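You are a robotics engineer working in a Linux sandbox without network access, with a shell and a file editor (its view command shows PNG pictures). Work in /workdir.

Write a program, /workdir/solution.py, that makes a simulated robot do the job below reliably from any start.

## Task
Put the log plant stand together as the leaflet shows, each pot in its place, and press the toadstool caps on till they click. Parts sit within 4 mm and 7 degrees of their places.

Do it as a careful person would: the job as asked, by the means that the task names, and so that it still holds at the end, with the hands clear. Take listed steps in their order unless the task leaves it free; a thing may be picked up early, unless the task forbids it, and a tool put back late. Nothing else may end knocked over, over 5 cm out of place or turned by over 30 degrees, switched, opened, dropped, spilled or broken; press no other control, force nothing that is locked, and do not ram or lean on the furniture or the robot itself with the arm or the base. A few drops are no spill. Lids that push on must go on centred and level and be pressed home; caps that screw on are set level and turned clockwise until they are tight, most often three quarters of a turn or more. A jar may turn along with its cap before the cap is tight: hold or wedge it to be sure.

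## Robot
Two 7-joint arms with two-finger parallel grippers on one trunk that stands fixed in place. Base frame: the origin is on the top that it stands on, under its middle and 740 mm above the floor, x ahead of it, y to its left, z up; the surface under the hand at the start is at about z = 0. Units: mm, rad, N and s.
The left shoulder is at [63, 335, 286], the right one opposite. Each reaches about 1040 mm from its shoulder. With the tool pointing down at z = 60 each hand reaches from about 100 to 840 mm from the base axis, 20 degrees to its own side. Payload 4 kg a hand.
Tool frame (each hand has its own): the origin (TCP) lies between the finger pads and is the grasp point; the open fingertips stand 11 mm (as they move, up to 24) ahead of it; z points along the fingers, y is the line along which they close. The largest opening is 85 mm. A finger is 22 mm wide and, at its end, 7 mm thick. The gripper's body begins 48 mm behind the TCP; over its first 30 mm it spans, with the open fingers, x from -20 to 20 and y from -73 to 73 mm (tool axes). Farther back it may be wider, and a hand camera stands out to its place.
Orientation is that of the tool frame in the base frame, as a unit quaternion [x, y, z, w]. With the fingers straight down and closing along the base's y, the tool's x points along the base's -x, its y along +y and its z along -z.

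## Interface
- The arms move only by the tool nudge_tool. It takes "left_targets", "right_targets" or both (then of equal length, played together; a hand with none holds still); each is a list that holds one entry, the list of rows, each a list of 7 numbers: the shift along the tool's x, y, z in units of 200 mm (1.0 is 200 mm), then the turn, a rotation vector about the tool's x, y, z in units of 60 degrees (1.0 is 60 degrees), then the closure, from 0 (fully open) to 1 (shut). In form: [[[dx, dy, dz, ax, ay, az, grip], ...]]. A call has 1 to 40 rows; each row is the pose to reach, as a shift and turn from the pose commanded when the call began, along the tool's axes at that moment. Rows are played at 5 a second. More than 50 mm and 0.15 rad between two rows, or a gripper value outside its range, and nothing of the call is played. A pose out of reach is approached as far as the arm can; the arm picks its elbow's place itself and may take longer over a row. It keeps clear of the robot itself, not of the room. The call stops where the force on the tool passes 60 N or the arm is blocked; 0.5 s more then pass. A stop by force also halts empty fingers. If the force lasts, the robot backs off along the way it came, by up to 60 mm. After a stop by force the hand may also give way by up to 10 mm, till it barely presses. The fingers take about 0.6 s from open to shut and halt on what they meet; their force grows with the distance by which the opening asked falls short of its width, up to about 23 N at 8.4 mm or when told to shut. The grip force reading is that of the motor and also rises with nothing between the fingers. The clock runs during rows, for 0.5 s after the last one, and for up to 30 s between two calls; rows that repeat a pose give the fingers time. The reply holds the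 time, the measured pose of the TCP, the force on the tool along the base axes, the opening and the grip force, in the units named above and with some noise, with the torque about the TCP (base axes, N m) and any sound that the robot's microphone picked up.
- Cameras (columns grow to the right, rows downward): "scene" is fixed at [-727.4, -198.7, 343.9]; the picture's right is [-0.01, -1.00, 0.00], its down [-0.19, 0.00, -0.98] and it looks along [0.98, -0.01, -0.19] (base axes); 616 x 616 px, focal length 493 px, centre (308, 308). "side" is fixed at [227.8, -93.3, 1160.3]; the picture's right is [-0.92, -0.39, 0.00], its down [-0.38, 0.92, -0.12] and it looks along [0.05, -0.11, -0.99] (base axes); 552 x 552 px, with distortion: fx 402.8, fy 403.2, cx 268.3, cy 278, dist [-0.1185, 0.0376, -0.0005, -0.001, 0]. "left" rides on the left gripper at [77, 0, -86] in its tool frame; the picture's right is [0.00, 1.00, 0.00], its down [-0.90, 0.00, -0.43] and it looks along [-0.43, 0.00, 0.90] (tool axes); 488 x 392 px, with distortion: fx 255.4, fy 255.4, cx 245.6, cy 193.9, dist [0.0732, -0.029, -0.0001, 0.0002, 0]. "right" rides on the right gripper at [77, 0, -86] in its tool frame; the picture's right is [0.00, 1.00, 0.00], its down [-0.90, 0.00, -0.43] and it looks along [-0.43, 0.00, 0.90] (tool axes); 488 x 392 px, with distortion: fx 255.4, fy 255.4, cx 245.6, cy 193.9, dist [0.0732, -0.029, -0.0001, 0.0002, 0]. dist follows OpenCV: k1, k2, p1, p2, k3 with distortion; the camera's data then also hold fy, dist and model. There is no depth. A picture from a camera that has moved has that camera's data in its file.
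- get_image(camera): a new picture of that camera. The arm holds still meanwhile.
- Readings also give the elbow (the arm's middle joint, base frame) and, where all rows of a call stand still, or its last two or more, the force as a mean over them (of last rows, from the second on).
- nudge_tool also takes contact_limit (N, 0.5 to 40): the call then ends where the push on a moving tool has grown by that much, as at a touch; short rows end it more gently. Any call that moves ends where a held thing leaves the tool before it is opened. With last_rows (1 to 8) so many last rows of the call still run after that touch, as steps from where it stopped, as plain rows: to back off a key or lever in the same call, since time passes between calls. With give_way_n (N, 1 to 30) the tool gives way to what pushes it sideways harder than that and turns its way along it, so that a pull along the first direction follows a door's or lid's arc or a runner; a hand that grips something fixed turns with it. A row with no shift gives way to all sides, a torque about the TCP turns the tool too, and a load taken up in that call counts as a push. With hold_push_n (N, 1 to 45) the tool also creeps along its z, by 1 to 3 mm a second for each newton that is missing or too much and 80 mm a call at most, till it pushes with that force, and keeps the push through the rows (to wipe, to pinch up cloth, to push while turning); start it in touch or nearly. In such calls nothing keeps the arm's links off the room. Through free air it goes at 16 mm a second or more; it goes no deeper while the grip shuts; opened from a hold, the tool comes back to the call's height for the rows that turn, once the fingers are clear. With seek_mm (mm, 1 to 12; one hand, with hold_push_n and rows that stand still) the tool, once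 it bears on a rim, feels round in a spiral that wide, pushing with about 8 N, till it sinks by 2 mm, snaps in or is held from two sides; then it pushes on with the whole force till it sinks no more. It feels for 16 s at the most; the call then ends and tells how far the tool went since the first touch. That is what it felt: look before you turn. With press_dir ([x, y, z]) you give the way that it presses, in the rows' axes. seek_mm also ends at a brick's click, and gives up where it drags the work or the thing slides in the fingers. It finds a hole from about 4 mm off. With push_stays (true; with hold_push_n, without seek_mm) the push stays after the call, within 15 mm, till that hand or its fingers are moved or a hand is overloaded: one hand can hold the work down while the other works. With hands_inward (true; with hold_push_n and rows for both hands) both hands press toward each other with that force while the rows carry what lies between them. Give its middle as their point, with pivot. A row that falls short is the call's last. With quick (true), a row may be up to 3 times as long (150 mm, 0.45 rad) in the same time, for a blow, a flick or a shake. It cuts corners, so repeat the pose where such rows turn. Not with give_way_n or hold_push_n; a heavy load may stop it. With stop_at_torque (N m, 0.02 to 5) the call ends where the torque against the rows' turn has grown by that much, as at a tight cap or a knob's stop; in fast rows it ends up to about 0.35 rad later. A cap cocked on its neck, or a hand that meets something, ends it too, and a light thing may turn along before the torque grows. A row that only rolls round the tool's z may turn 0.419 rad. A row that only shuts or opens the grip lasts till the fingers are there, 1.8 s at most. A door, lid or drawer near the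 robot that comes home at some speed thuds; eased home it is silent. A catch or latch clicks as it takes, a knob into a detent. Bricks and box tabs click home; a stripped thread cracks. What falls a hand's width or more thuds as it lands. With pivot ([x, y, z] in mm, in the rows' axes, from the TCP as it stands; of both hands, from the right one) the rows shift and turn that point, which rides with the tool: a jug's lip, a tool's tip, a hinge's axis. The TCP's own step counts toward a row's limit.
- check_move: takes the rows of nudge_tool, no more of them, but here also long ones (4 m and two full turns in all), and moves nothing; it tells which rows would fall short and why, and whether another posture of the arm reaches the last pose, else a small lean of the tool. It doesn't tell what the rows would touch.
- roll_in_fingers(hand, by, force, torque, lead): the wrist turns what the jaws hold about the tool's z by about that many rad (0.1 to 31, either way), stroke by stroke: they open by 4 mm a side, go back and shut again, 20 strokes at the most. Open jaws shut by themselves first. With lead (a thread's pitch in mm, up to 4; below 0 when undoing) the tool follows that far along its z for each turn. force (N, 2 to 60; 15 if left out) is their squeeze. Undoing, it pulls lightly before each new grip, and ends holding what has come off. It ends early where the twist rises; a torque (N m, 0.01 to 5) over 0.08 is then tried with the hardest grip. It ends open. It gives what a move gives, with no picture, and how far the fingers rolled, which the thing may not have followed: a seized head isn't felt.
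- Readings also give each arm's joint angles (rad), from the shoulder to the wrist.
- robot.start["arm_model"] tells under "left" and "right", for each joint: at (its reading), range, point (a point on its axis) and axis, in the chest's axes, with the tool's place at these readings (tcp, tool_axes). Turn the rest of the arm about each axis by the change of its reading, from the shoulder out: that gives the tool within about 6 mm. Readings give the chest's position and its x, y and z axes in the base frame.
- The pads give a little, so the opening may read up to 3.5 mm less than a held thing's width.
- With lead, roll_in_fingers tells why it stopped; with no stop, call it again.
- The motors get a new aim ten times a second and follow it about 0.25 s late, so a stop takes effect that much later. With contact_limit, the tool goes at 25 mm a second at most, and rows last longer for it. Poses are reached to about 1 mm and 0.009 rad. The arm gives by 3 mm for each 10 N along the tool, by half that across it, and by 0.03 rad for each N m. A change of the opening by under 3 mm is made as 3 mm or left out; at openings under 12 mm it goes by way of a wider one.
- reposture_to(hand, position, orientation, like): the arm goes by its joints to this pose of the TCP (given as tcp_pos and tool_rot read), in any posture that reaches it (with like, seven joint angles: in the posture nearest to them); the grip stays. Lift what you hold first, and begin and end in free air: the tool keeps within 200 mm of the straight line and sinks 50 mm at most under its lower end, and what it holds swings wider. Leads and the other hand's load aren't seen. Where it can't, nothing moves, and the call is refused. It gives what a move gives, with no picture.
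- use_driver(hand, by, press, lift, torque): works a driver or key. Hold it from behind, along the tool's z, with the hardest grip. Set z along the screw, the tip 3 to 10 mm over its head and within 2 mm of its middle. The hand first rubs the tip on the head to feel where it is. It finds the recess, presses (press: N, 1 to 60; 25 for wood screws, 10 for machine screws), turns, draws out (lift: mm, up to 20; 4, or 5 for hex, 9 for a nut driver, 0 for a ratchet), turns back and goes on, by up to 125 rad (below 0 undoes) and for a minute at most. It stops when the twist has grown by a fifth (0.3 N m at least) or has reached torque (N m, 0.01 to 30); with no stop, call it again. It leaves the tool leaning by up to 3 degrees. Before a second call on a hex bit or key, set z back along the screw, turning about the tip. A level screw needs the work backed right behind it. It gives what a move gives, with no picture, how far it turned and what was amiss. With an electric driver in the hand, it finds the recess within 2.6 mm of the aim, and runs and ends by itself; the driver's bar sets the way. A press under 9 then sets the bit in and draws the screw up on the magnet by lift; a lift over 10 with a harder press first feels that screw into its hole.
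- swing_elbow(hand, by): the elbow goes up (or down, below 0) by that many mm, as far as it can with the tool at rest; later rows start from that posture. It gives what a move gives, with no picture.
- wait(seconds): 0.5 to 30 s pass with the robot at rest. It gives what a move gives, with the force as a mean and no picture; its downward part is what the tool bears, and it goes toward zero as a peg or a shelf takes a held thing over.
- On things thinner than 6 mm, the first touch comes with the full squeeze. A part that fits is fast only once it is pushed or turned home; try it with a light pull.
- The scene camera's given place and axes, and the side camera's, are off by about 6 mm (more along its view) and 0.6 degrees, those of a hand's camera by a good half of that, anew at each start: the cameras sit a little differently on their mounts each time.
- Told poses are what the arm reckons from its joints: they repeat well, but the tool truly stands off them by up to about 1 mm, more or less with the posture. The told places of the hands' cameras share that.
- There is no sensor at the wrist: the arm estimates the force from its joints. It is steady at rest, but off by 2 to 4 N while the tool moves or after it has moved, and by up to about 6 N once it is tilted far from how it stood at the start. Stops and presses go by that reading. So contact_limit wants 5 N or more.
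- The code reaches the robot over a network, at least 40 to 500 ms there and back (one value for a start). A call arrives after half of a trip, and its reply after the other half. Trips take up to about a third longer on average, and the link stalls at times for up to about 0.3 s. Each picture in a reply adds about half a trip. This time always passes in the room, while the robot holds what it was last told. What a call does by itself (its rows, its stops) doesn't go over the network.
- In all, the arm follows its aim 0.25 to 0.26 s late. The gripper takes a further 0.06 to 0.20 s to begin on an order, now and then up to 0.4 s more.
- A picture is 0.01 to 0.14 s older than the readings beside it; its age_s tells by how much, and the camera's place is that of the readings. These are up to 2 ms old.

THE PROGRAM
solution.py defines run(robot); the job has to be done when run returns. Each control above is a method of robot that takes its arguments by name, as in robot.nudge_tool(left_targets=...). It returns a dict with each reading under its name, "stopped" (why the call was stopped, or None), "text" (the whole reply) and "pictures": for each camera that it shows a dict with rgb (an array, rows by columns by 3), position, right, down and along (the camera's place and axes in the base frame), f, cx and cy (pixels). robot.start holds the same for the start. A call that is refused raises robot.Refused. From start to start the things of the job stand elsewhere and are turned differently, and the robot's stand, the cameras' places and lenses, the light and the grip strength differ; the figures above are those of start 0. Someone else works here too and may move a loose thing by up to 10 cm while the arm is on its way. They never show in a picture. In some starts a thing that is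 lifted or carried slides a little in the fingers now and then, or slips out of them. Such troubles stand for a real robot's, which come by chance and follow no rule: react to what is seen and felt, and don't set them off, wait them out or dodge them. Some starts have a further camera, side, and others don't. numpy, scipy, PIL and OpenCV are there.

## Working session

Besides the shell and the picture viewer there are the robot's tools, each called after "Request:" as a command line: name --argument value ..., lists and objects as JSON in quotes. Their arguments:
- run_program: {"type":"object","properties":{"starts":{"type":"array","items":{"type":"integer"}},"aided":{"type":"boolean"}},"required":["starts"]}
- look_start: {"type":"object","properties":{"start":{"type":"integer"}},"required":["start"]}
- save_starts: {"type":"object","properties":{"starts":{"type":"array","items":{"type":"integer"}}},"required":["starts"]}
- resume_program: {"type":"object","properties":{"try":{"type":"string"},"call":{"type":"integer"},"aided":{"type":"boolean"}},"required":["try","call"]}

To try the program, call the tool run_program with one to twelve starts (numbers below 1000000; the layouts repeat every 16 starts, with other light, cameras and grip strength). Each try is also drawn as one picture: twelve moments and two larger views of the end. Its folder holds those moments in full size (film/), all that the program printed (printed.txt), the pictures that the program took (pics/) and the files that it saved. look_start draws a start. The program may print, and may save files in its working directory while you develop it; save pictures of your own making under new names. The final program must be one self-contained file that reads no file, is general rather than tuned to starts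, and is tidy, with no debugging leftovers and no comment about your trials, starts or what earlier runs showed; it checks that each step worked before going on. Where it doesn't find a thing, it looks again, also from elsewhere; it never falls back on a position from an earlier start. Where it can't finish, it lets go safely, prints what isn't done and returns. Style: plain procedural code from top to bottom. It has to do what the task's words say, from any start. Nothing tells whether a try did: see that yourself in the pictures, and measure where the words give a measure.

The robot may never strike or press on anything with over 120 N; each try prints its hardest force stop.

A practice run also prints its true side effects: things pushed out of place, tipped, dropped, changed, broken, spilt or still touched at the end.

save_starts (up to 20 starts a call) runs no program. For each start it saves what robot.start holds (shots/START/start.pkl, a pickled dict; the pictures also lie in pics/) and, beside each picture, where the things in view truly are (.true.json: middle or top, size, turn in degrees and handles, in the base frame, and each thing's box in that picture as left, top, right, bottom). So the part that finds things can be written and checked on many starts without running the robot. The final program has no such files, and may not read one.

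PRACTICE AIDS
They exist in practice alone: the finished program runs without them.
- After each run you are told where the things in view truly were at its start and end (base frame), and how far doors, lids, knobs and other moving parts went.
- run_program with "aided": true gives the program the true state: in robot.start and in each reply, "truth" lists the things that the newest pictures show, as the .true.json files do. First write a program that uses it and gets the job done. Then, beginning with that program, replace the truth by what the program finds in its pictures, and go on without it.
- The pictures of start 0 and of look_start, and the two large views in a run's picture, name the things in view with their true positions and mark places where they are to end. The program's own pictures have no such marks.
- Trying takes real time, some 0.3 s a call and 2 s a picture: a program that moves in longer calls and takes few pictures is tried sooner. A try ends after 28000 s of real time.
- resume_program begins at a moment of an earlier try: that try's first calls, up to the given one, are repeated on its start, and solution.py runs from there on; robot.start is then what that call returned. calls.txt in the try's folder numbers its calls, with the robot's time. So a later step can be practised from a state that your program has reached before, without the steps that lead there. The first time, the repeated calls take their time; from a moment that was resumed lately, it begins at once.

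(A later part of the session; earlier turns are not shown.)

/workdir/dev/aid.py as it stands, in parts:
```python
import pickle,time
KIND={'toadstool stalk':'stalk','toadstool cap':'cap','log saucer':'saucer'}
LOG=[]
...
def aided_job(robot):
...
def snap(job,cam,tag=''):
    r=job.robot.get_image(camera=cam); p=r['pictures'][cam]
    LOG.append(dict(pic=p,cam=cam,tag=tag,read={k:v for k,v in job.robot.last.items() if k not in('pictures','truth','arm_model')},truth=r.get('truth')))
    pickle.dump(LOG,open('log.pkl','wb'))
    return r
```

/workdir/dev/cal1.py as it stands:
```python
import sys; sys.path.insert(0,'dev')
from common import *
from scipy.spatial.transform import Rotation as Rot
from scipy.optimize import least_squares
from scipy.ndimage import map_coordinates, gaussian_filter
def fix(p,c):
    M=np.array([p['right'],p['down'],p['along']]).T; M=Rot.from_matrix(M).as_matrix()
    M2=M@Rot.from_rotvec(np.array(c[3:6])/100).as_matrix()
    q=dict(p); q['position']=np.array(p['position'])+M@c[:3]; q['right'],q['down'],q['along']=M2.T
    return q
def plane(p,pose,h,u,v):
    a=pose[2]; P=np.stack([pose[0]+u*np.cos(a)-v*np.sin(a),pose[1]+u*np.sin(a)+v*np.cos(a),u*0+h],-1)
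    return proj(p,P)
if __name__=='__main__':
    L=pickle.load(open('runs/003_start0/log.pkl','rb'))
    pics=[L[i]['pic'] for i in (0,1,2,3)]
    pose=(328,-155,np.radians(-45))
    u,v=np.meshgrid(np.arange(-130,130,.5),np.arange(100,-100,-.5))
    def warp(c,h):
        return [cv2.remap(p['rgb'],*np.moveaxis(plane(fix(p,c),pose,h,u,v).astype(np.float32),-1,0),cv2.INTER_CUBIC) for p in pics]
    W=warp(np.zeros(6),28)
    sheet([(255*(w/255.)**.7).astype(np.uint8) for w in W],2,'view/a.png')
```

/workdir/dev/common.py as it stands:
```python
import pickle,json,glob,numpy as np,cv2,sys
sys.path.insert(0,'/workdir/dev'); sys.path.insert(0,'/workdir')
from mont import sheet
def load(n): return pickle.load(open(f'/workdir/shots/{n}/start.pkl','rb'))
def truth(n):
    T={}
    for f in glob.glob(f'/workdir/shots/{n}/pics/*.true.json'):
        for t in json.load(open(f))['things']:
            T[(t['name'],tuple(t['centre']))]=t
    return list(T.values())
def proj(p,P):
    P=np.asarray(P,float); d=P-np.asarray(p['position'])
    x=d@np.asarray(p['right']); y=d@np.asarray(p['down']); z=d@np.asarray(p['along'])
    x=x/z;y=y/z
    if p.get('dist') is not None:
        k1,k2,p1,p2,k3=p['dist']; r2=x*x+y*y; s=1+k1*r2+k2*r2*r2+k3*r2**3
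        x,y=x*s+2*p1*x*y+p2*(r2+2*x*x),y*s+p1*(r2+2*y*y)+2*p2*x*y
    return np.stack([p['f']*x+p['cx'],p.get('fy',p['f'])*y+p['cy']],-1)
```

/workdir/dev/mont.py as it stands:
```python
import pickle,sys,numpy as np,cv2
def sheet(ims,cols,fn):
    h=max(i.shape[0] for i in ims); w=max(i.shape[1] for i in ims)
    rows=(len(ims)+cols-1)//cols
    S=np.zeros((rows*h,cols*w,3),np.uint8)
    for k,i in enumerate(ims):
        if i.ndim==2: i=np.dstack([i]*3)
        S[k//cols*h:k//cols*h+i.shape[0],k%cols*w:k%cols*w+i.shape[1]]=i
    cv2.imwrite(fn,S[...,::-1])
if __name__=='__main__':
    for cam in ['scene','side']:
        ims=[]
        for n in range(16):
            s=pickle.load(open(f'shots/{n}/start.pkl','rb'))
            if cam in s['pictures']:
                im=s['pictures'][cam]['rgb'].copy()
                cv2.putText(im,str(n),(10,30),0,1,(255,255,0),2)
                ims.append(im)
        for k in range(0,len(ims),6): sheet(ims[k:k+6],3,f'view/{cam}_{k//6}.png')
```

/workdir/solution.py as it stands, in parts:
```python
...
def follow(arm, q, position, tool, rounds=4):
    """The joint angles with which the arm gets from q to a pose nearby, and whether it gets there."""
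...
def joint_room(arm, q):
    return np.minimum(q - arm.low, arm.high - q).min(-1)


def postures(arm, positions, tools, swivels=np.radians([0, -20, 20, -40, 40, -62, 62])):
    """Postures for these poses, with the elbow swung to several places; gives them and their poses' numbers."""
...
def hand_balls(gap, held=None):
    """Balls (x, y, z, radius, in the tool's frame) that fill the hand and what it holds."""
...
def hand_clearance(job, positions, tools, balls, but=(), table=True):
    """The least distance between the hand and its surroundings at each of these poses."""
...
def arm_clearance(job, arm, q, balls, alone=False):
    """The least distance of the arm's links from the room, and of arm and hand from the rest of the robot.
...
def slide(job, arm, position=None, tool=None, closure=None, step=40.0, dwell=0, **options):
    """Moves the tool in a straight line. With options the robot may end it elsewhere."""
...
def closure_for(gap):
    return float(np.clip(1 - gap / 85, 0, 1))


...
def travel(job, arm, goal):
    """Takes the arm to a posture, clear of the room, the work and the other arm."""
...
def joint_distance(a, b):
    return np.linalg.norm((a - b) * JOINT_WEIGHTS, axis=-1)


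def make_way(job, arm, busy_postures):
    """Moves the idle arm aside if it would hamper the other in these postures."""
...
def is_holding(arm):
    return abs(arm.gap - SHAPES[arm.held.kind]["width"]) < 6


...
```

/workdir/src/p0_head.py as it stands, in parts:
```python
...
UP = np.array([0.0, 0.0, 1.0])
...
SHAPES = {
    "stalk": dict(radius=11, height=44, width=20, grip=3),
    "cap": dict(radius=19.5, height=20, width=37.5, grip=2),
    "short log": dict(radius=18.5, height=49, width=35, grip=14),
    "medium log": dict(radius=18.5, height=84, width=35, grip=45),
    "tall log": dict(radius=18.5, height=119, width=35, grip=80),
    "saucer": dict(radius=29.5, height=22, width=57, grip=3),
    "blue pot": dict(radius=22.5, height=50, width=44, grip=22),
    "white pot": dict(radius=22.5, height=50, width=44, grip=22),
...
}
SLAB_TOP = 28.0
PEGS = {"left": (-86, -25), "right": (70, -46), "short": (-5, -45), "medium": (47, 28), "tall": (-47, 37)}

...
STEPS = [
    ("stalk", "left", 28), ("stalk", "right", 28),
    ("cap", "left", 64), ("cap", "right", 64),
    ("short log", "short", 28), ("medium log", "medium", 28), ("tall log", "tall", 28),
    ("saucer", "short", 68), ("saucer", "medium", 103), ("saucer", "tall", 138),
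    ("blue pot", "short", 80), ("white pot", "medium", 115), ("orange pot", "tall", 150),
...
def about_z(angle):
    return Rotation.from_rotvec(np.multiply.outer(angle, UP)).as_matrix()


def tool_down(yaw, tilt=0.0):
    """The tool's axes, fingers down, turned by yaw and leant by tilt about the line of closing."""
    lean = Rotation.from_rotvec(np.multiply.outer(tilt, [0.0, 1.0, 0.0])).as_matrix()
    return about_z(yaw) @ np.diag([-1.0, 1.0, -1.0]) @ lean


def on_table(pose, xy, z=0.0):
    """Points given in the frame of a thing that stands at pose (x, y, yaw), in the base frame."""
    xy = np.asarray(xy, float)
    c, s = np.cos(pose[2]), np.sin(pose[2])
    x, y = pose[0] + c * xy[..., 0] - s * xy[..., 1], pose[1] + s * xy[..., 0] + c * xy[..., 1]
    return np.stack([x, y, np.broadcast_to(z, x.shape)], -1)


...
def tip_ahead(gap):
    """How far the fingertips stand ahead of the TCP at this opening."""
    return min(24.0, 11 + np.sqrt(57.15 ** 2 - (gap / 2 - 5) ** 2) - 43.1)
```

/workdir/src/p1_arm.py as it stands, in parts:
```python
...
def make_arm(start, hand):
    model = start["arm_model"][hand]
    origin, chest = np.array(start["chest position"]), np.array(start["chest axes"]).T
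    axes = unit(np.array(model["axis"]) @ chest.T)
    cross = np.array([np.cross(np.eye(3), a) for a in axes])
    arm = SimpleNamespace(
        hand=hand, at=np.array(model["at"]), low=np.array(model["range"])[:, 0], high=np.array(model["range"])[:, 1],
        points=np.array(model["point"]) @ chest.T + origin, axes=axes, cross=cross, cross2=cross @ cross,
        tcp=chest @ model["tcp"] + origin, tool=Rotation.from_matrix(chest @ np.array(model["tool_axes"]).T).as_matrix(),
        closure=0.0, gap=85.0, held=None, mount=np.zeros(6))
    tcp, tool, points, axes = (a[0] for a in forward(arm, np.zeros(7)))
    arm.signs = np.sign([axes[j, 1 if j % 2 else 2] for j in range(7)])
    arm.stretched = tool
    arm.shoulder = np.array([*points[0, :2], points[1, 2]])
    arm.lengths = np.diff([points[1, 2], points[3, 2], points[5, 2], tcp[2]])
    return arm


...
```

View /workdir/view/a.png

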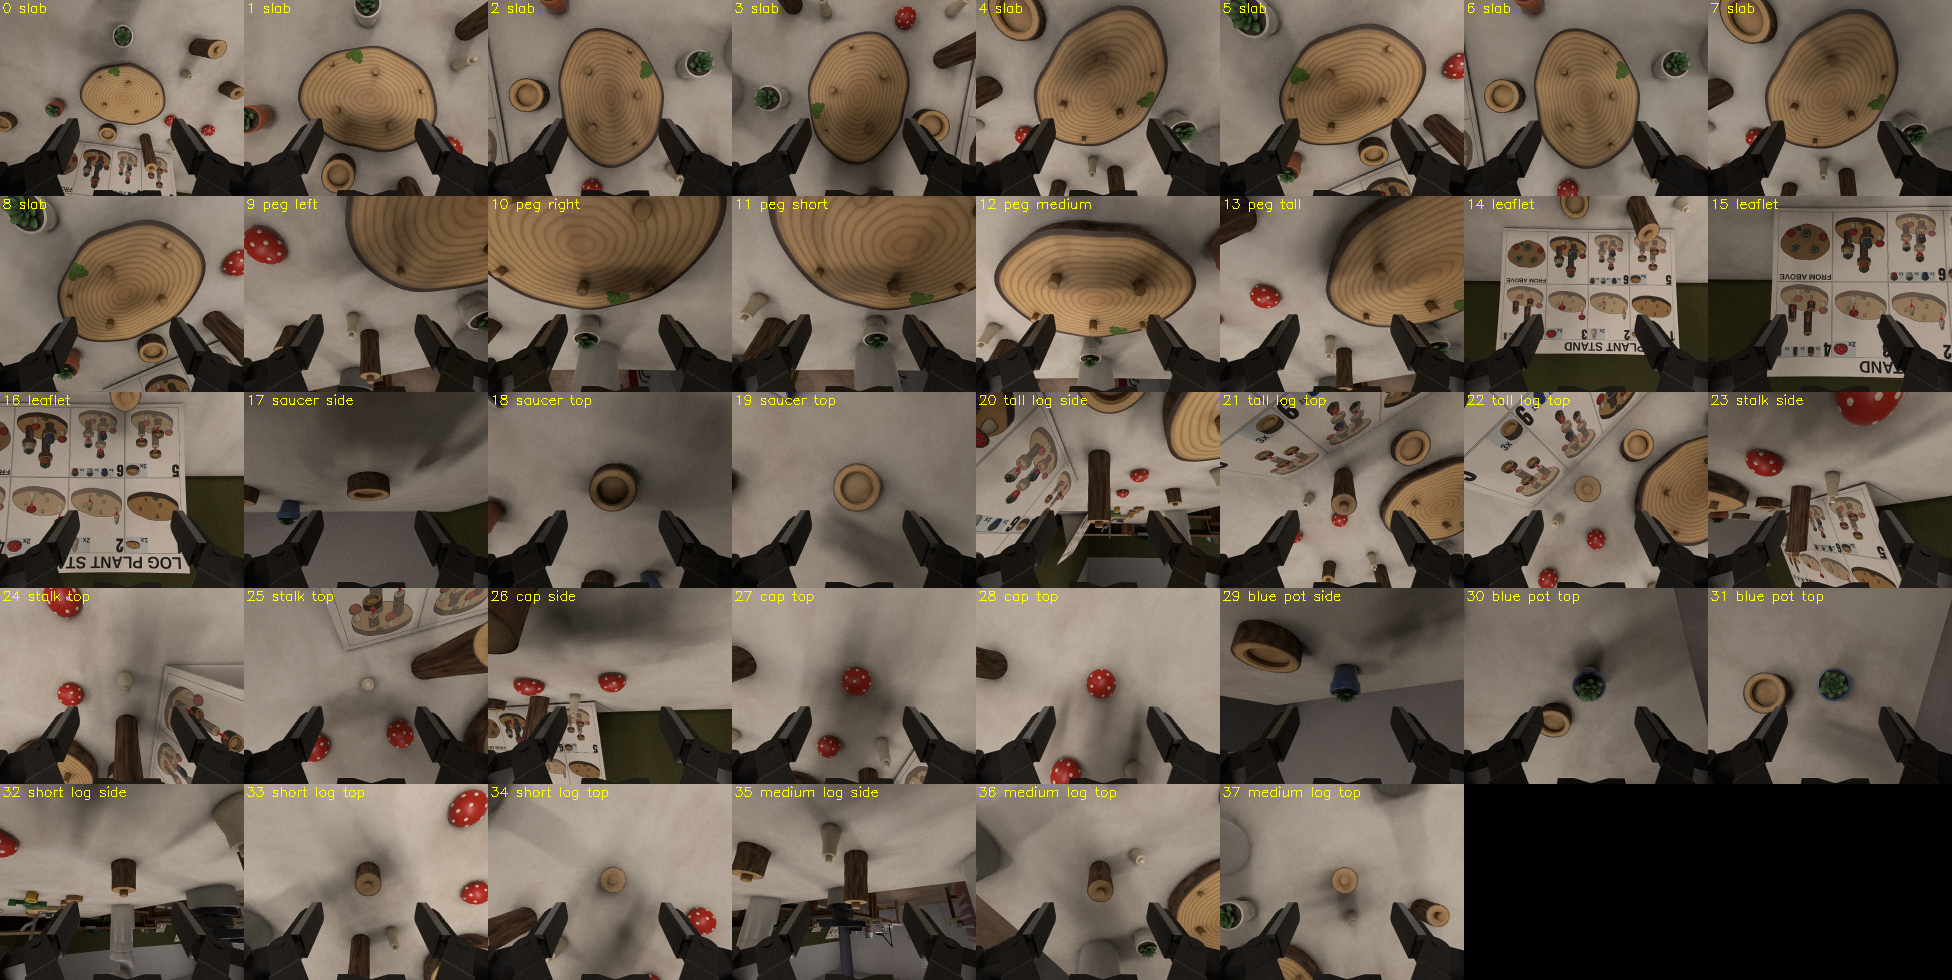

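```bash
cd /workdir; cat > dev/cal2.py <<'E'
from cal1 import *
np.set_printoptions(precision=2,suppress=True,linewidth=200)
L=pickle.load(open('/workdir/runs/006_start10/log.pkl','rb'))
idx=[0,1,2,3,4,5,6,7,8,9,10,11,12,13]
fm=np.zeros((392,488),np.uint8)
cv2.fillPoly(fm,[np.array([[120,230],[160,230],[160,280],[125,345],[125,392],[0,392],[0,320],[60,295]]),np.array([[368,230],[328,230],[328,280],[363,345],[363,392],[488,392],[488,320],[428,295]]),np.array([[165,372],[325,372],[325,392],[165,392]])],1)
def unpack(x): return x[:6],x[6:12],x[12],(322,-292,np.radians(-90)),(x[13],x[14],x[15]/100)
u,v=np.meshgrid(np.arange(-125,125,1.),np.arange(95,-95,-1.))
ell=(u/112)**2+(v/82)**2<1.08
pegs=[(-86,-25),(70,-46),(-5,-45),(47,28),(-47,37)]
for a,b in pegs: ell&=np.hypot(u-a,v-b)>19
G=[np.log(L[i]['pic']['rgb'][...,0].astype(float)+5) for i in range(14)]
def uvs(x,i,u,v):
    cr,cl,h,A,B=unpack(x)
    return plane(fix(L[i]['pic'],cr if L[i]['cam']=='right' else cl),A if i<9 else B,h,u,v)
def res(x,s,M):
    W=[]
    for i in idx:
        uv=uvs(x,i,u,v); w=map_coordinates(G[i],[uv[...,1],uv[...,0]],order=1,mode='nearest')
        W.append(gaussian_filter(w,s)-gaussian_filter(w,s*2.5))
    W=np.array(W); mean=(W*M).sum(0)/np.maximum(M.sum(0),1)
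    return ((W-mean)*M)[:,::2,::2][:,ell[::2,::2]].ravel()
def masks(x):
    M=[]
    for i in idx:
        uv=uvs(x,i,u,v); m=map_coordinates(1.-fm,[uv[...,1],uv[...,0]],order=0,cval=0)
        M.append(cv2.erode(m,np.ones((13,13))))
    return np.array(M)
if __name__=='__main__':
    x=np.r_[np.zeros(12),28,325,-334,np.radians(-91)*100]
    for s in (4,2,1.0):
        M=masks(x); r=least_squares(res,x,args=(s,M),diff_step=None,x_scale=1,loss='soft_l1',f_scale=.02,max_nfev=12,jac=lambda x,s,M:np.array([(res(x+.1*e,s,M)-res(x-.1*e,s,M))/.2 for e in np.eye(16)]).T); x=r.x; print(s,x,r.cost)
    np.save('/workdir/dev/cal10.npy',x)
E
cd dev; time python3 cal2.py
```

```text
4 [  -1.68    0.79    1.01    0.3    -0.13    0.11    4.77    3.12    2.94    2.43   -2.7    -0.86   23.4   322.93 -334.89 -157.87] 13.494117020448414
2 [  -1.77    0.87    2.23    0.35   -0.1    -0.15    2.97    6.68    4.26    3.88   -1.97   -0.76   24.04  323.53 -334.08 -158.18] 9.247850608313497
1.0 [  -1.59    0.81    2.59    0.31   -0.17   -0.26   -0.16    8.04    4.99    4.41   -0.77   -0.1    24.37  323.54 -333.92 -158.11] 10.103501372138565
real	1m27.376s
user	1m32.283s
sys	0m0.448s
```

```bash
cd /workdir/dev; cat > cal3.py <<'E'
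from cal2 import *
x=np.load('cal10.npy')
ims=[]
for (a,b) in pegs:
  for h in (x[12],):
    for i in (1,2,3,4,5,9,10,11,12,13):
        uu,vv=np.meshgrid(np.arange(-18,18,.2)+a,np.arange(18,-18,-.2)+b)
        uv=uvs(x,i,uu,vv).astype(np.float32)
        im=cv2.remap(L[i]['pic']['rgb'],uv[...,0],uv[...,1],cv2.INTER_CUBIC); im=np.clip(im.astype(float)*170/max(im[...,0].mean(),1),0,255).astype(np.uint8)
        im[90,::4]=im[::4,90]=(0,255,255); ims.append(im)
sheet(ims,10,'/workdir/view/a.png')
E
python3 cal3.py
```

```text
(no output)
```

View /workdir/view/a.png

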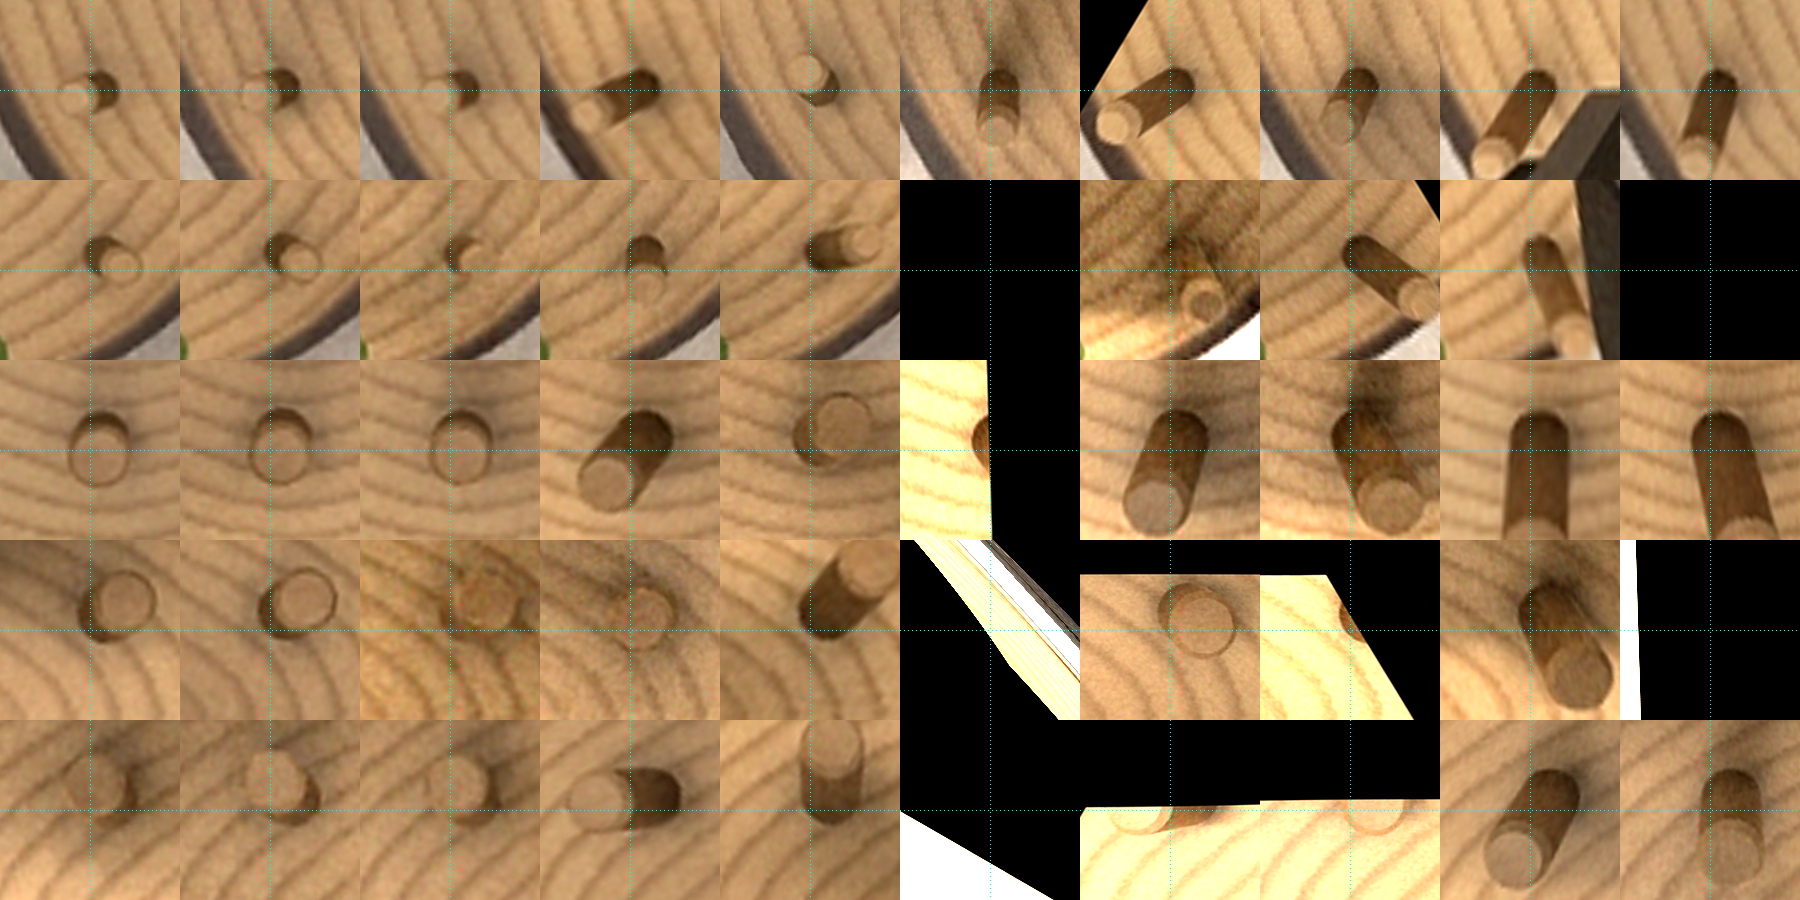

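```bash
cd /workdir/dev; cat > cal4.py <<'E'
from cal2 import *
x=np.load('cal10.npy'); T=truth(10)
ims=[]
for i,name,near in [(17,'log saucer',(475,-633)),(23,'toadstool stalk',(470,-101)),(26,'toadstool cap',(400,-3)),(29,'blue pot',(304,-751)),(32,'short log',(256,-17)),(35,'toadstool stalk',(236,-142))]:
    p=fix(L[i]['pic'],x[:6]); c=np.array([*near,0.]); d=c-p['position']; print(i,L[i]['cam'],d.round(), np.degrees(np.arctan2(-d[2]-20,np.hypot(*d[:2]))).round()); d[2]=0; d/=np.linalg.norm(d); s=np.cross(d,[0,0,1])
    k=7; uu,vv=np.meshgrid(np.arange(-35,35,1/k),np.arange(62,-12,-1/k))
    uv=proj(p,c+uu[...,None]*s+vv[...,None]*[0,0,1]).astype(np.float32)
    im=cv2.remap(p['rgb'],uv[...,0],uv[...,1],cv2.INTER_CUBIC); im=(255*(im/max(200,im.max()))**.6).astype(np.uint8)
    for a in range(-30,35,10): im[::4,(a+35)*k]=(0,255,255); cv2.putText(im,str(a),((a+35)*k,im.shape[0]-3),0,.4,(255,0,0),1)
    for a in range(0,62,10): im[(62-a)*k,::4]=(0,255,255); cv2.putText(im,str(a),(0,(62-a)*k),0,.4,(255,0,0),1)
    ims.append(im)
sheet(ims,3,'/workdir/view/a.png')
E
python3 cal4.py
```

```text
17 right [   2. -166.  -71.] 17.0
23 right [ 124. -119.  -83.] 20.0
26 right [162. -40. -70.] 17.0
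29 right [ -85. -149.  -87.] 21.0
32 right [-88. 151. -87.] 21.0
35 right [ -91.   87. -106.] 34.0
```

View /workdir/view/a.png

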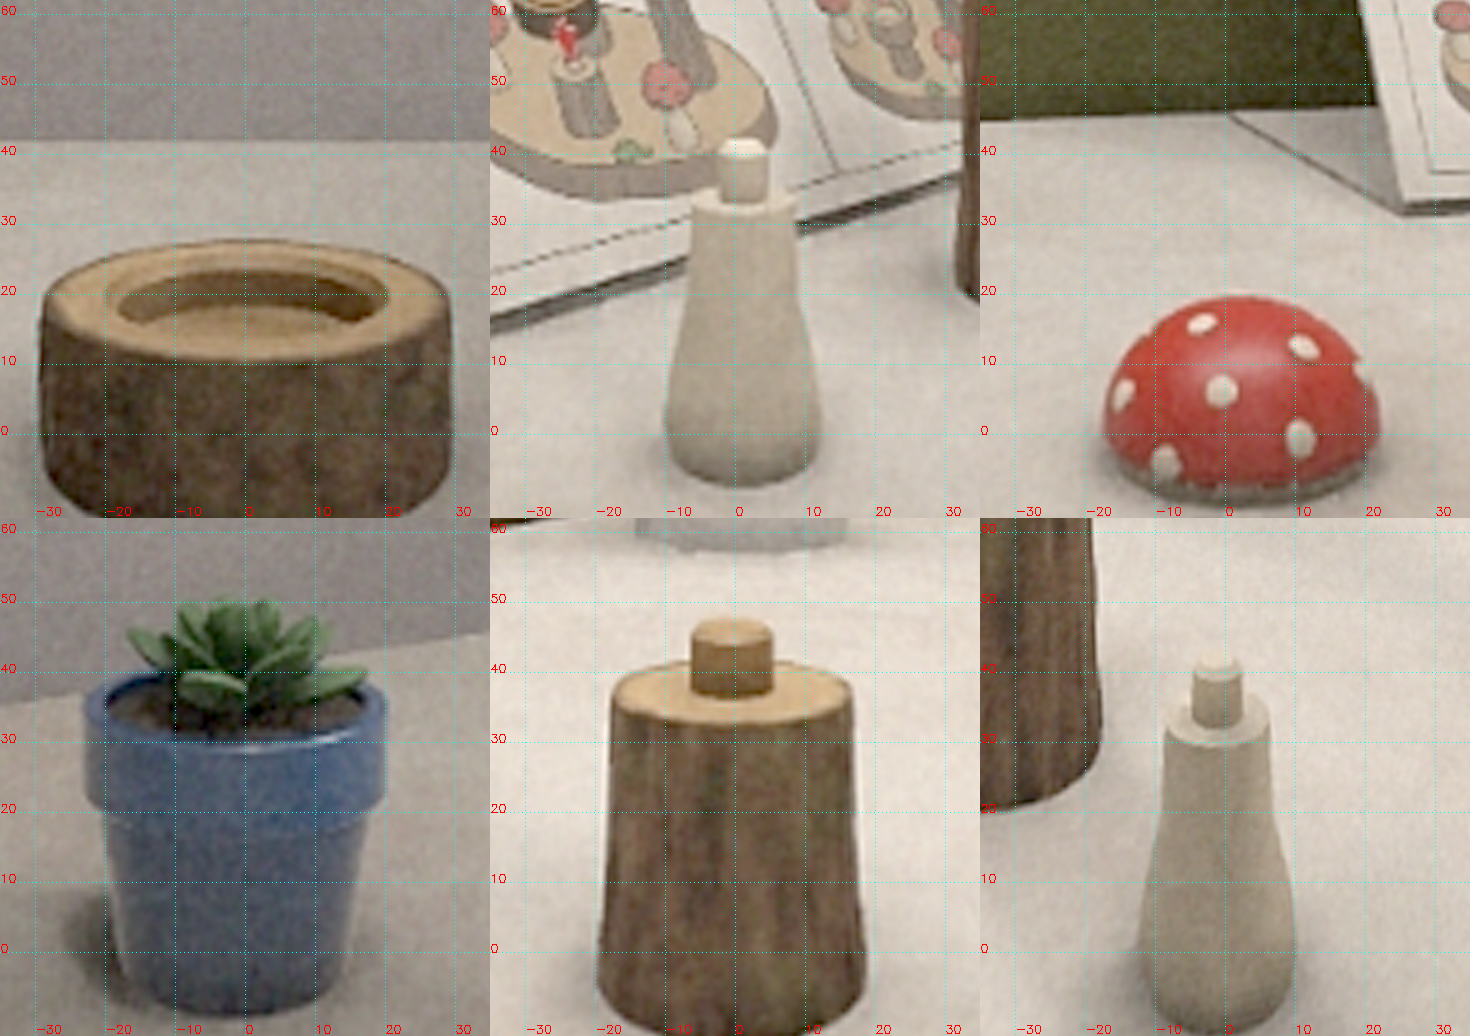

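```bash
cd /workdir
cd dev; cat > col1.py <<'E'
from common import *
np.set_printoptions(precision=2,suppress=True,linewidth=200)
def feat(rgb):
    l=np.log(cv2.GaussianBlur(rgb.astype(np.float32),(0,0),.8)+4)
    return np.dstack([l.mean(-1),l[...,0]-l[...,1],(l[...,0]+l[...,1])/2-l[...,2]])
def ref(f):
    g=f[::4,::4].reshape(-1,3); m=(np.abs(g[:,1]-.04)<.15)&(np.abs(g[:,2]-.08)<.2)&(g[:,0]>np.percentile(g[:,0],50))
    return np.median(g[m],0)
ims=[]
for n in range(16):
    s=load(n)
    p=s['pictures']['right']; f=feat(p['rgb']); r=ref(f); d=f-r
    line=f'{n} ref {r} '
    for t in truth(n):
        if t['name'] in('toadstool stalk',):
            for cam in ('left','right'):
                p=s['pictures'][cam]; uv=proj(p,np.array(t['centre'])-[0,0,8]).round().astype(int)
                if 5<uv[0]<480 and 5<uv[1]<230:
                    ff=feat(p['rgb']); line+=f" stalk {np.median((ff-ref(ff))[uv[1]-1:uv[1]+2,uv[0]-1:uv[0]+2].reshape(-1,3),0)}"
    print(line)
    if n in(2,3,4,7,12,14):
        p=s['pictures']['left']; f=feat(p['rgb']); d=f-ref(f)
        ims.append(p['rgb']); ims.append(np.clip(128+np.dstack([d[...,1]*800,d[...,2]*800,d[...,0]*0]),0,255).astype(np.uint8))
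sheet(ims,4,'/workdir/view/a.png')
E
python3 col1.py
```

```text
0 ref [4.85 0.04 0.11]  stalk [0.15 0.02 0.06]
1 ref [4.98 0.06 0.11]  stalk [-0.37  0.05  0.15] stalk [-0.21  0.05  0.13]
2 ref [4.95 0.03 0.07]  stalk [-0.37  0.05  0.13]
3 ref [4.84 0.04 0.06]  stalk [-0.39  0.04  0.11] stalk [-0.03  0.02  0.1 ] stalk [-0.09  0.02  0.1 ]
4 ref [4.77 0.04 0.11]  stalk [-0.09  0.04  0.08]
5 ref [4.81 0.07 0.15] 
6 ref [4.95 0.07 0.18] 
7 ref [4.92 0.07 0.16]  stalk [ 0.01  0.   -0.02]
8 ref [4.79 0.08 0.16] 
9 ref [4.9  0.11 0.15]  stalk [ 0.19 -0.01 -0.02]
10 ref [4.9  0.09 0.15]  stalk [-0.05  0.03  0.1 ]
11 ref [4.99 0.04 0.1 ] 
12 ref [4.86 0.1  0.17]  stalk [-0.29  0.03  0.13] stalk [-0.01  0.03  0.1 ]
13 ref [4.93 0.1  0.19]  stalk [ 0.06 -0.   -0.  ]
14 ref [4.72 0.06 0.12]  stalk [0.06 0.03 0.07]
15 ref [4.76 0.08 0.18]  stalk [ 0.12  0.   -0.01]
```

View /workdir/view/a.png

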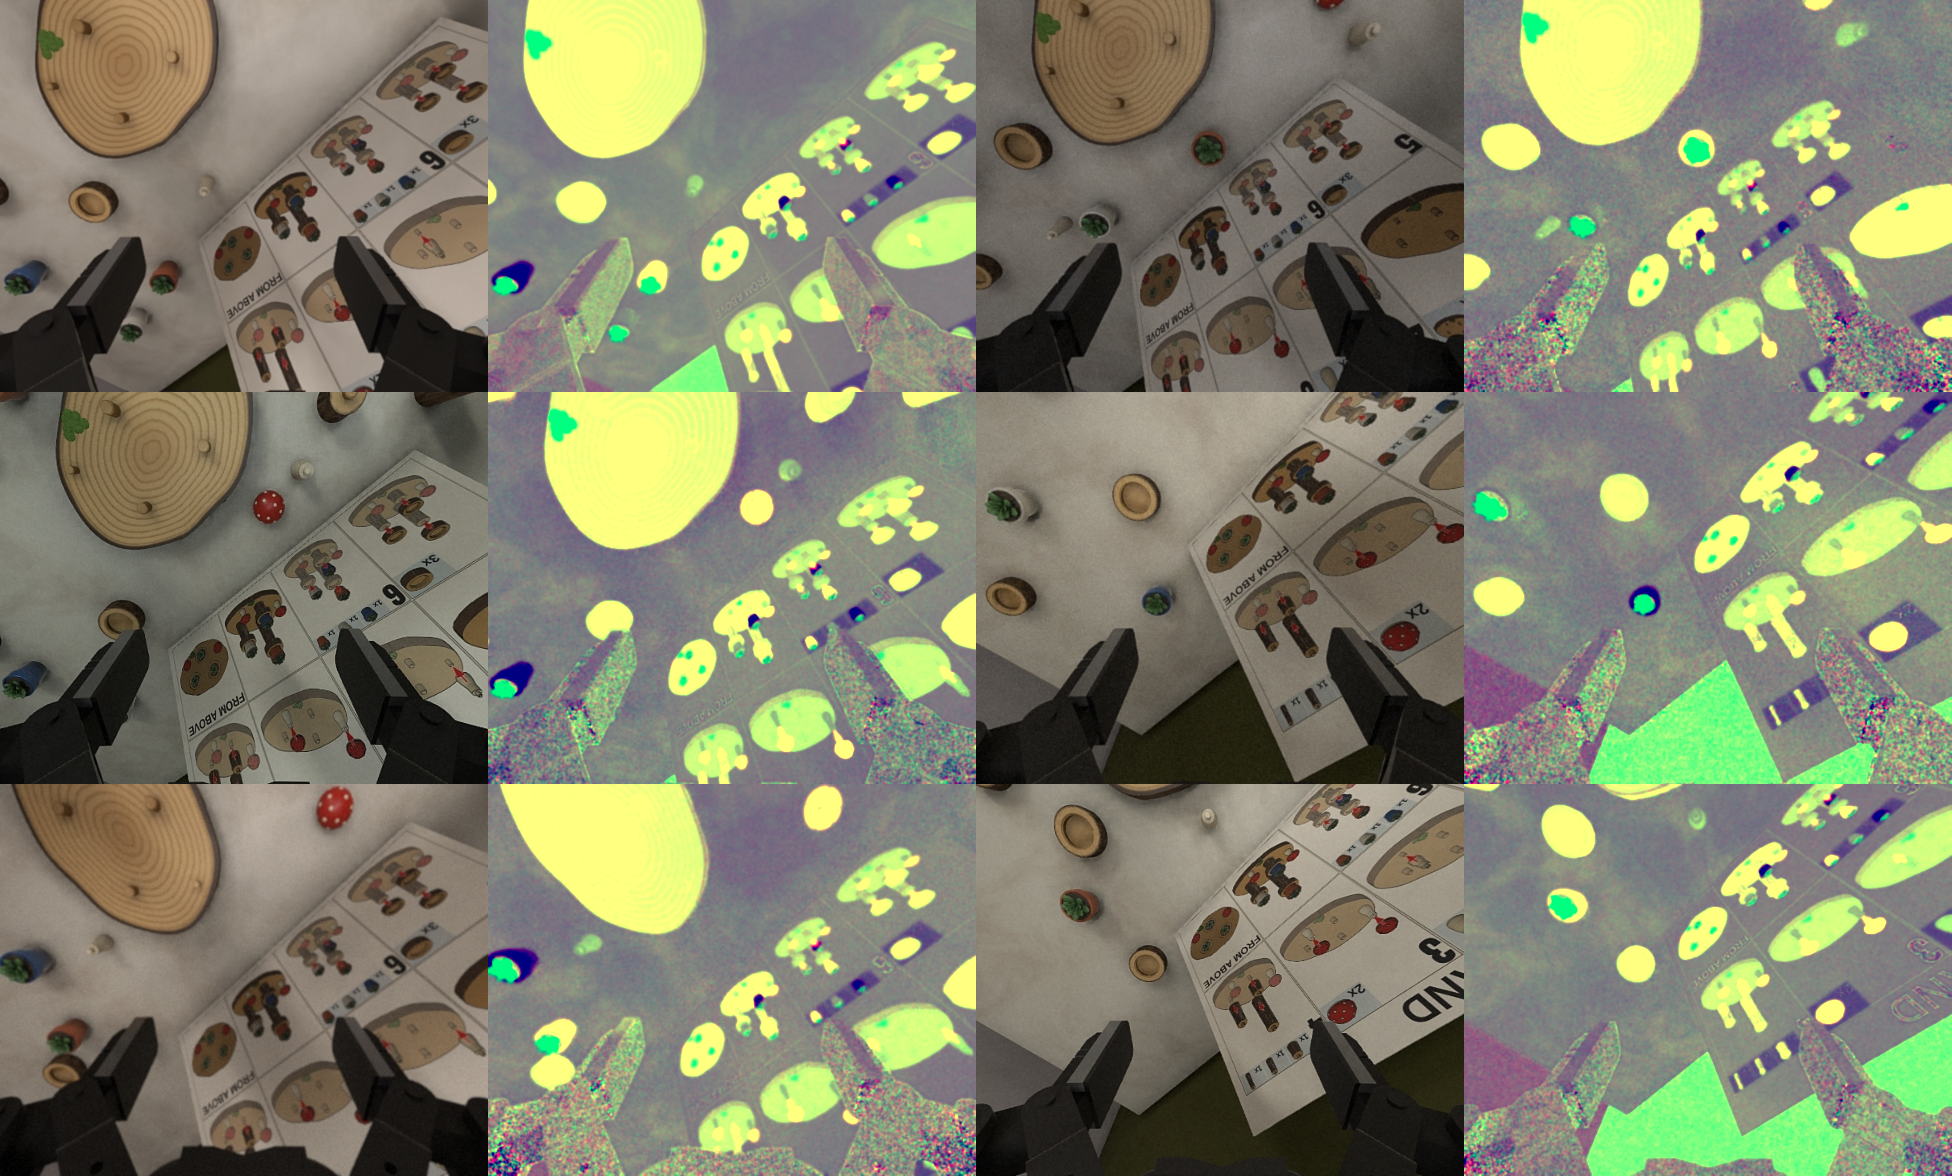

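```bash
cd /workdir
python3 - <<'E'
s=open('src/p0_head.py').read()
s=s.replace('SLAB_TOP = 28.0','SLAB_TOP = 27.0').replace('''PEGS = {"left": (-86, -25), "right": (70, -46), "short": (-5, -45), "medium": (47, 28), "tall": (-47, 37)}''','''PEGS = {"left": (-84, -25), "right": (73, -43), "short": (-3, -43), "medium": (51, 32), "tall": (-43, 39)}''')
s=s.replace('", 28)','", 27)').replace('", 64)','", 63)').replace('", 68)','", 67)').replace('", 103)','", 102)').replace('", 138)','", 137)').replace('", 80)','", 81)').replace('", 115)','", 116)').replace('", 150)','", 151)')
open('src/p0_head.py','w').write(s)
E
cat > src/p4_plan.py <<'E'


# ---------------------------------------------------------------- choosing grips

YAWS = np.radians(np.arange(0, 360, 15))
TILTS = np.radians([0, 15, -15, 30, -30])


def open_gap(kind):
    return SHAPES[kind]["width"] + 18


def grip_positions(part, tools):
    """Where the TCP stands when the fingers, turned like this, hold the part."""
    shape = SHAPES[part.kind]
    lean = np.sqrt(np.maximum(1 - tools[:, 2, 2:] ** 2, 0))
    pinch = part.foot + (shape["grip"] + 6 + 9 * lean) * UP
    return pinch - (tip_ahead(shape["width"]) - 6) * tools[:, :, 2]


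def approaches(job, arm, positions, tools, balls, held_balls, but):
    """Ways straight down to these poses: each has the posture at its top, its pose, its height and a cost."""
    gaps = np.min([hand_clearance(job, positions + h * UP, tools, balls, but, table=False) for h in (0, 15, 35, 60, 90)], 0)
    lifts = np.zeros(len(positions))
    for lift in (90, 125, 165, 210):
        going_on = (lifts == 0) & (gaps > 0)
        if going_on.any():
            top = hand_clearance(job, positions[going_on] + lift * UP, tools[going_on], held_balls, but, table=False)
            gaps[going_on] = np.minimum(gaps[going_on], top)
            lifts[going_on] = np.where((top > 18) | (lift == 210), lift, 0)
    usable = np.flatnonzero(gaps > 0)
    tops, which = postures(arm, positions[usable] + lifts[usable, None] * UP, tools[usable])
    which = usable[which]
    q, gap, room = tops, gaps[which], joint_room(arm, tops)
    for share in (1, 0.66, 0.33, -0.05):
        if not len(q):
            break
        q, reached = follow(arm, q, positions[which] + share * lifts[which, None] * UP, tools[which], 3)
        room = np.minimum(room, joint_room(arm, q))
        gap = np.minimum(gap, arm_clearance(job, arm, q, balls, alone=True))
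        good = reached & (room > 0.07) & (gap > 0) & (np.abs(q[:, 3]) > 0.3)
        q, tops, which, gap, room = q[good], tops[good], which[good], gap[good], room[good]
    cost = 6 * np.exp(-gap / 7) + 10 * np.maximum(0.3 - room, 0) + lifts[which] / 150
    return SimpleNamespace(tops=tops, bottoms=q, positions=positions[which], tools=tools[which], lifts=lifts[which], cost=cost)


def in_hand(part, position, tool):
    return SimpleNamespace(kind=part.kind, foot=(part.foot - position) @ tool, axis=part.axis @ tool)


def ways_to_set(job, arm, held, foot, but):
    """Ways to stand the held part upright with its foot at this place."""
    upright = Rotation.align_vectors([UP], [tool_down(0.0) @ held.axis])[0].as_matrix() @ tool_down(0.0)
    tools = about_z(YAWS) @ upright
    width = SHAPES[held.kind]["width"]
    return approaches(job, arm, foot - tools @ held.foot, tools, hand_balls(open_gap(held.kind)), hand_balls(width, held), but)


def plan_carry(job, part, foot, under):
    """The best grips by which one hand can take the part and stand it at foot, the best first."""
    plans = []
    for tilt in TILTS:
        for arm in job.arms.values():
            tools = tool_down(YAWS, np.full(len(YAWS), tilt))
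            positions = grip_positions(part, tools)
            held = in_hand(part, positions[0], tools[0])
            take = approaches(job, arm, positions, tools, hand_balls(open_gap(part.kind)),
                              hand_balls(SHAPES[part.kind]["width"], held), [part])
            if not len(take.cost):
                continue
            put = ways_to_set(job, arm, held, foot, under + [part])
            if not len(put.cost):
                continue
            onward = (joint_distance(take.tops[:, None], put.tops) + put.cost).min(1)
            cost = take.cost + 0.6 * joint_distance(take.tops, arm.q) + onward + 4 * abs(tilt)
            for i in np.argsort(cost)[:3]:
                plans.append(SimpleNamespace(cost=cost[i], arm=arm, top=take.tops[i], bottom=take.bottoms[i],
                                             tool=take.tools[i], lift=take.lifts[i], tilt=tilt))
        if plans and min(p.cost for p in plans) < 4.5 and tilt <= 0:
            break
    return sorted(plans, key=lambda p: p.cost)
E
cat > dev/e5.py <<'E'
def refresh(job,cam,tag):
    r=snap(job,cam,tag)
    for t in r['truth']:
        k=KIND.get(t['name'],t['name']); c=np.array(t['centre'])
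        if 'slab' in k: job.slab=np.array([c[0],c[1],np.radians(t['yaw'])])
        elif k in SHAPES:
            p=min([p for p in job.parts if p.kind==k],key=lambda p:np.linalg.norm(p.foot[:2]-c[:2]) if p.foot is not None else 30)
            if p.foot is not None and p.place is None and np.linalg.norm(p.foot[:2]-c[:2])>1: print('MOVED',k,p.foot,c); p.foot=np.array([c[0],c[1],0])
    return r['truth']
def run(robot):
    job=aided_job(robot)
    for n,(kind,peg,z) in enumerate(STEPS):
        t0=time.time()
        under=[p for p in job.parts if p.place==peg]+[job.slab]
        best=None
        for part in [p for p in job.parts if p.kind==kind and p.place is None]:
            pl=plan_carry(job,part,on_table(job.slab,PEGS[peg],z),under)
            if pl and (best is None or pl[0].cost<best[0].cost): best=(pl[0],part)
        plan,part=best; arm=plan.arm
        print('STEP',kind,peg,arm.hand,np.degrees(plan.tilt).round(),plan.cost.round(1),round(time.time()-t0,1))
        make_way(job,arm,[plan.top,plan.bottom]); travel(job,arm,plan.top)
        slide(job,arm,closure=closure_for(open_gap(kind)))
        refresh(job,arm.hand,kind+' hover')
        pos=grip_positions(part,plan.tool[None])[0]
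        slide(job,arm,pos+plan.lift*UP); slide(job,arm,pos+15*UP); slide(job,arm,pos,step=10)
        refresh(job,arm.hand,kind+' open')
        if np.linalg.norm(grip_positions(part,plan.tool[None])[0]-pos)>2:
            slide(job,arm,pos+plan.lift*UP); pos=grip_positions(part,plan.tool[None])[0]; slide(job,arm,pos+plan.lift*UP); slide(job,arm,pos)
        slide(job,arm,closure=1)
        arm.held=in_hand(part,arm.position,arm.rot); part.foot=None
        slide(job,arm,pos+plan.lift*UP)
        dest=on_table(job.slab,PEGS[peg],z)
        put=ways_to_set(job,arm,arm.held,dest,under); i=np.argmin(put.cost+joint_distance(put.tops,arm.q))
        make_way(job,arm,[put.tops[i],put.bottoms[i]]); travel(job,arm,put.tops[i])
        T=refresh(job,arm.hand,kind+' held')
        if not is_holding(arm): print('LOST'); break
        print('in hand truly',[(((np.array(t['centre'])-arm.position)@arm.rot).round(1),t['tilt']) for t in T if KIND.get(t['name'],t['name'])==kind and t['centre'][2]>70 and np.linalg.norm(t['centre']-arm.position)<90],'planned',(arm.held.foot+arm.held.axis*SHAPES[kind]['height']/2).round(1))
        tool=put.tools[i]; pos=on_table(job.slab,PEGS[peg],z)-tool@arm.held.foot
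        depth={'stalk':16,'cap':8,'saucer':9}.get(kind,16 if 'log' in kind else 8)
        slide(job,arm,pos+(depth+6)*UP,tool); refresh(job,arm.hand,kind+' over')
        slide(job,arm,pos-6*UP,step=4,contact_limit=6)
        print('first touch above seat',(arm.position-pos).round(1))
        dirn=(-UP@arm.aim_rot).tolist()
        if (arm.position-pos)[2]>3 or kind=='cap':
            slide(job,arm,dwell=10,hold_push_n=20 if kind=='cap' else 10,seek_mm=4,press_dir=dirn)
            print('after seek',(arm.position-pos).round(1))
        refresh(job,arm.hand,kind+' seated')
        slide(job,arm,closure=closure_for(open_gap(kind)),dwell=2)
        arm.held=None; part.foot=on_table(job.slab,PEGS[peg],z); part.place=peg
        slide(job,arm,pos+put.lifts[i]*UP,tool)
        T=refresh(job,arm.hand,kind+' after')
        print('RESULT',kind,part.foot.round(1),[(t['centre'],t['tilt'],t['foot_top_z']) for t in T if KIND.get(t['name'],t['name'])==kind and np.linalg.norm(t['centre'][:2]-part.foot[:2])<30],job.slab)
    print('\n'*3000)
E
cat src/p[0124]*.py dev/aid.py dev/e5.py > solution.py; python3 -c "import solution"
```

```text
(no output)
```

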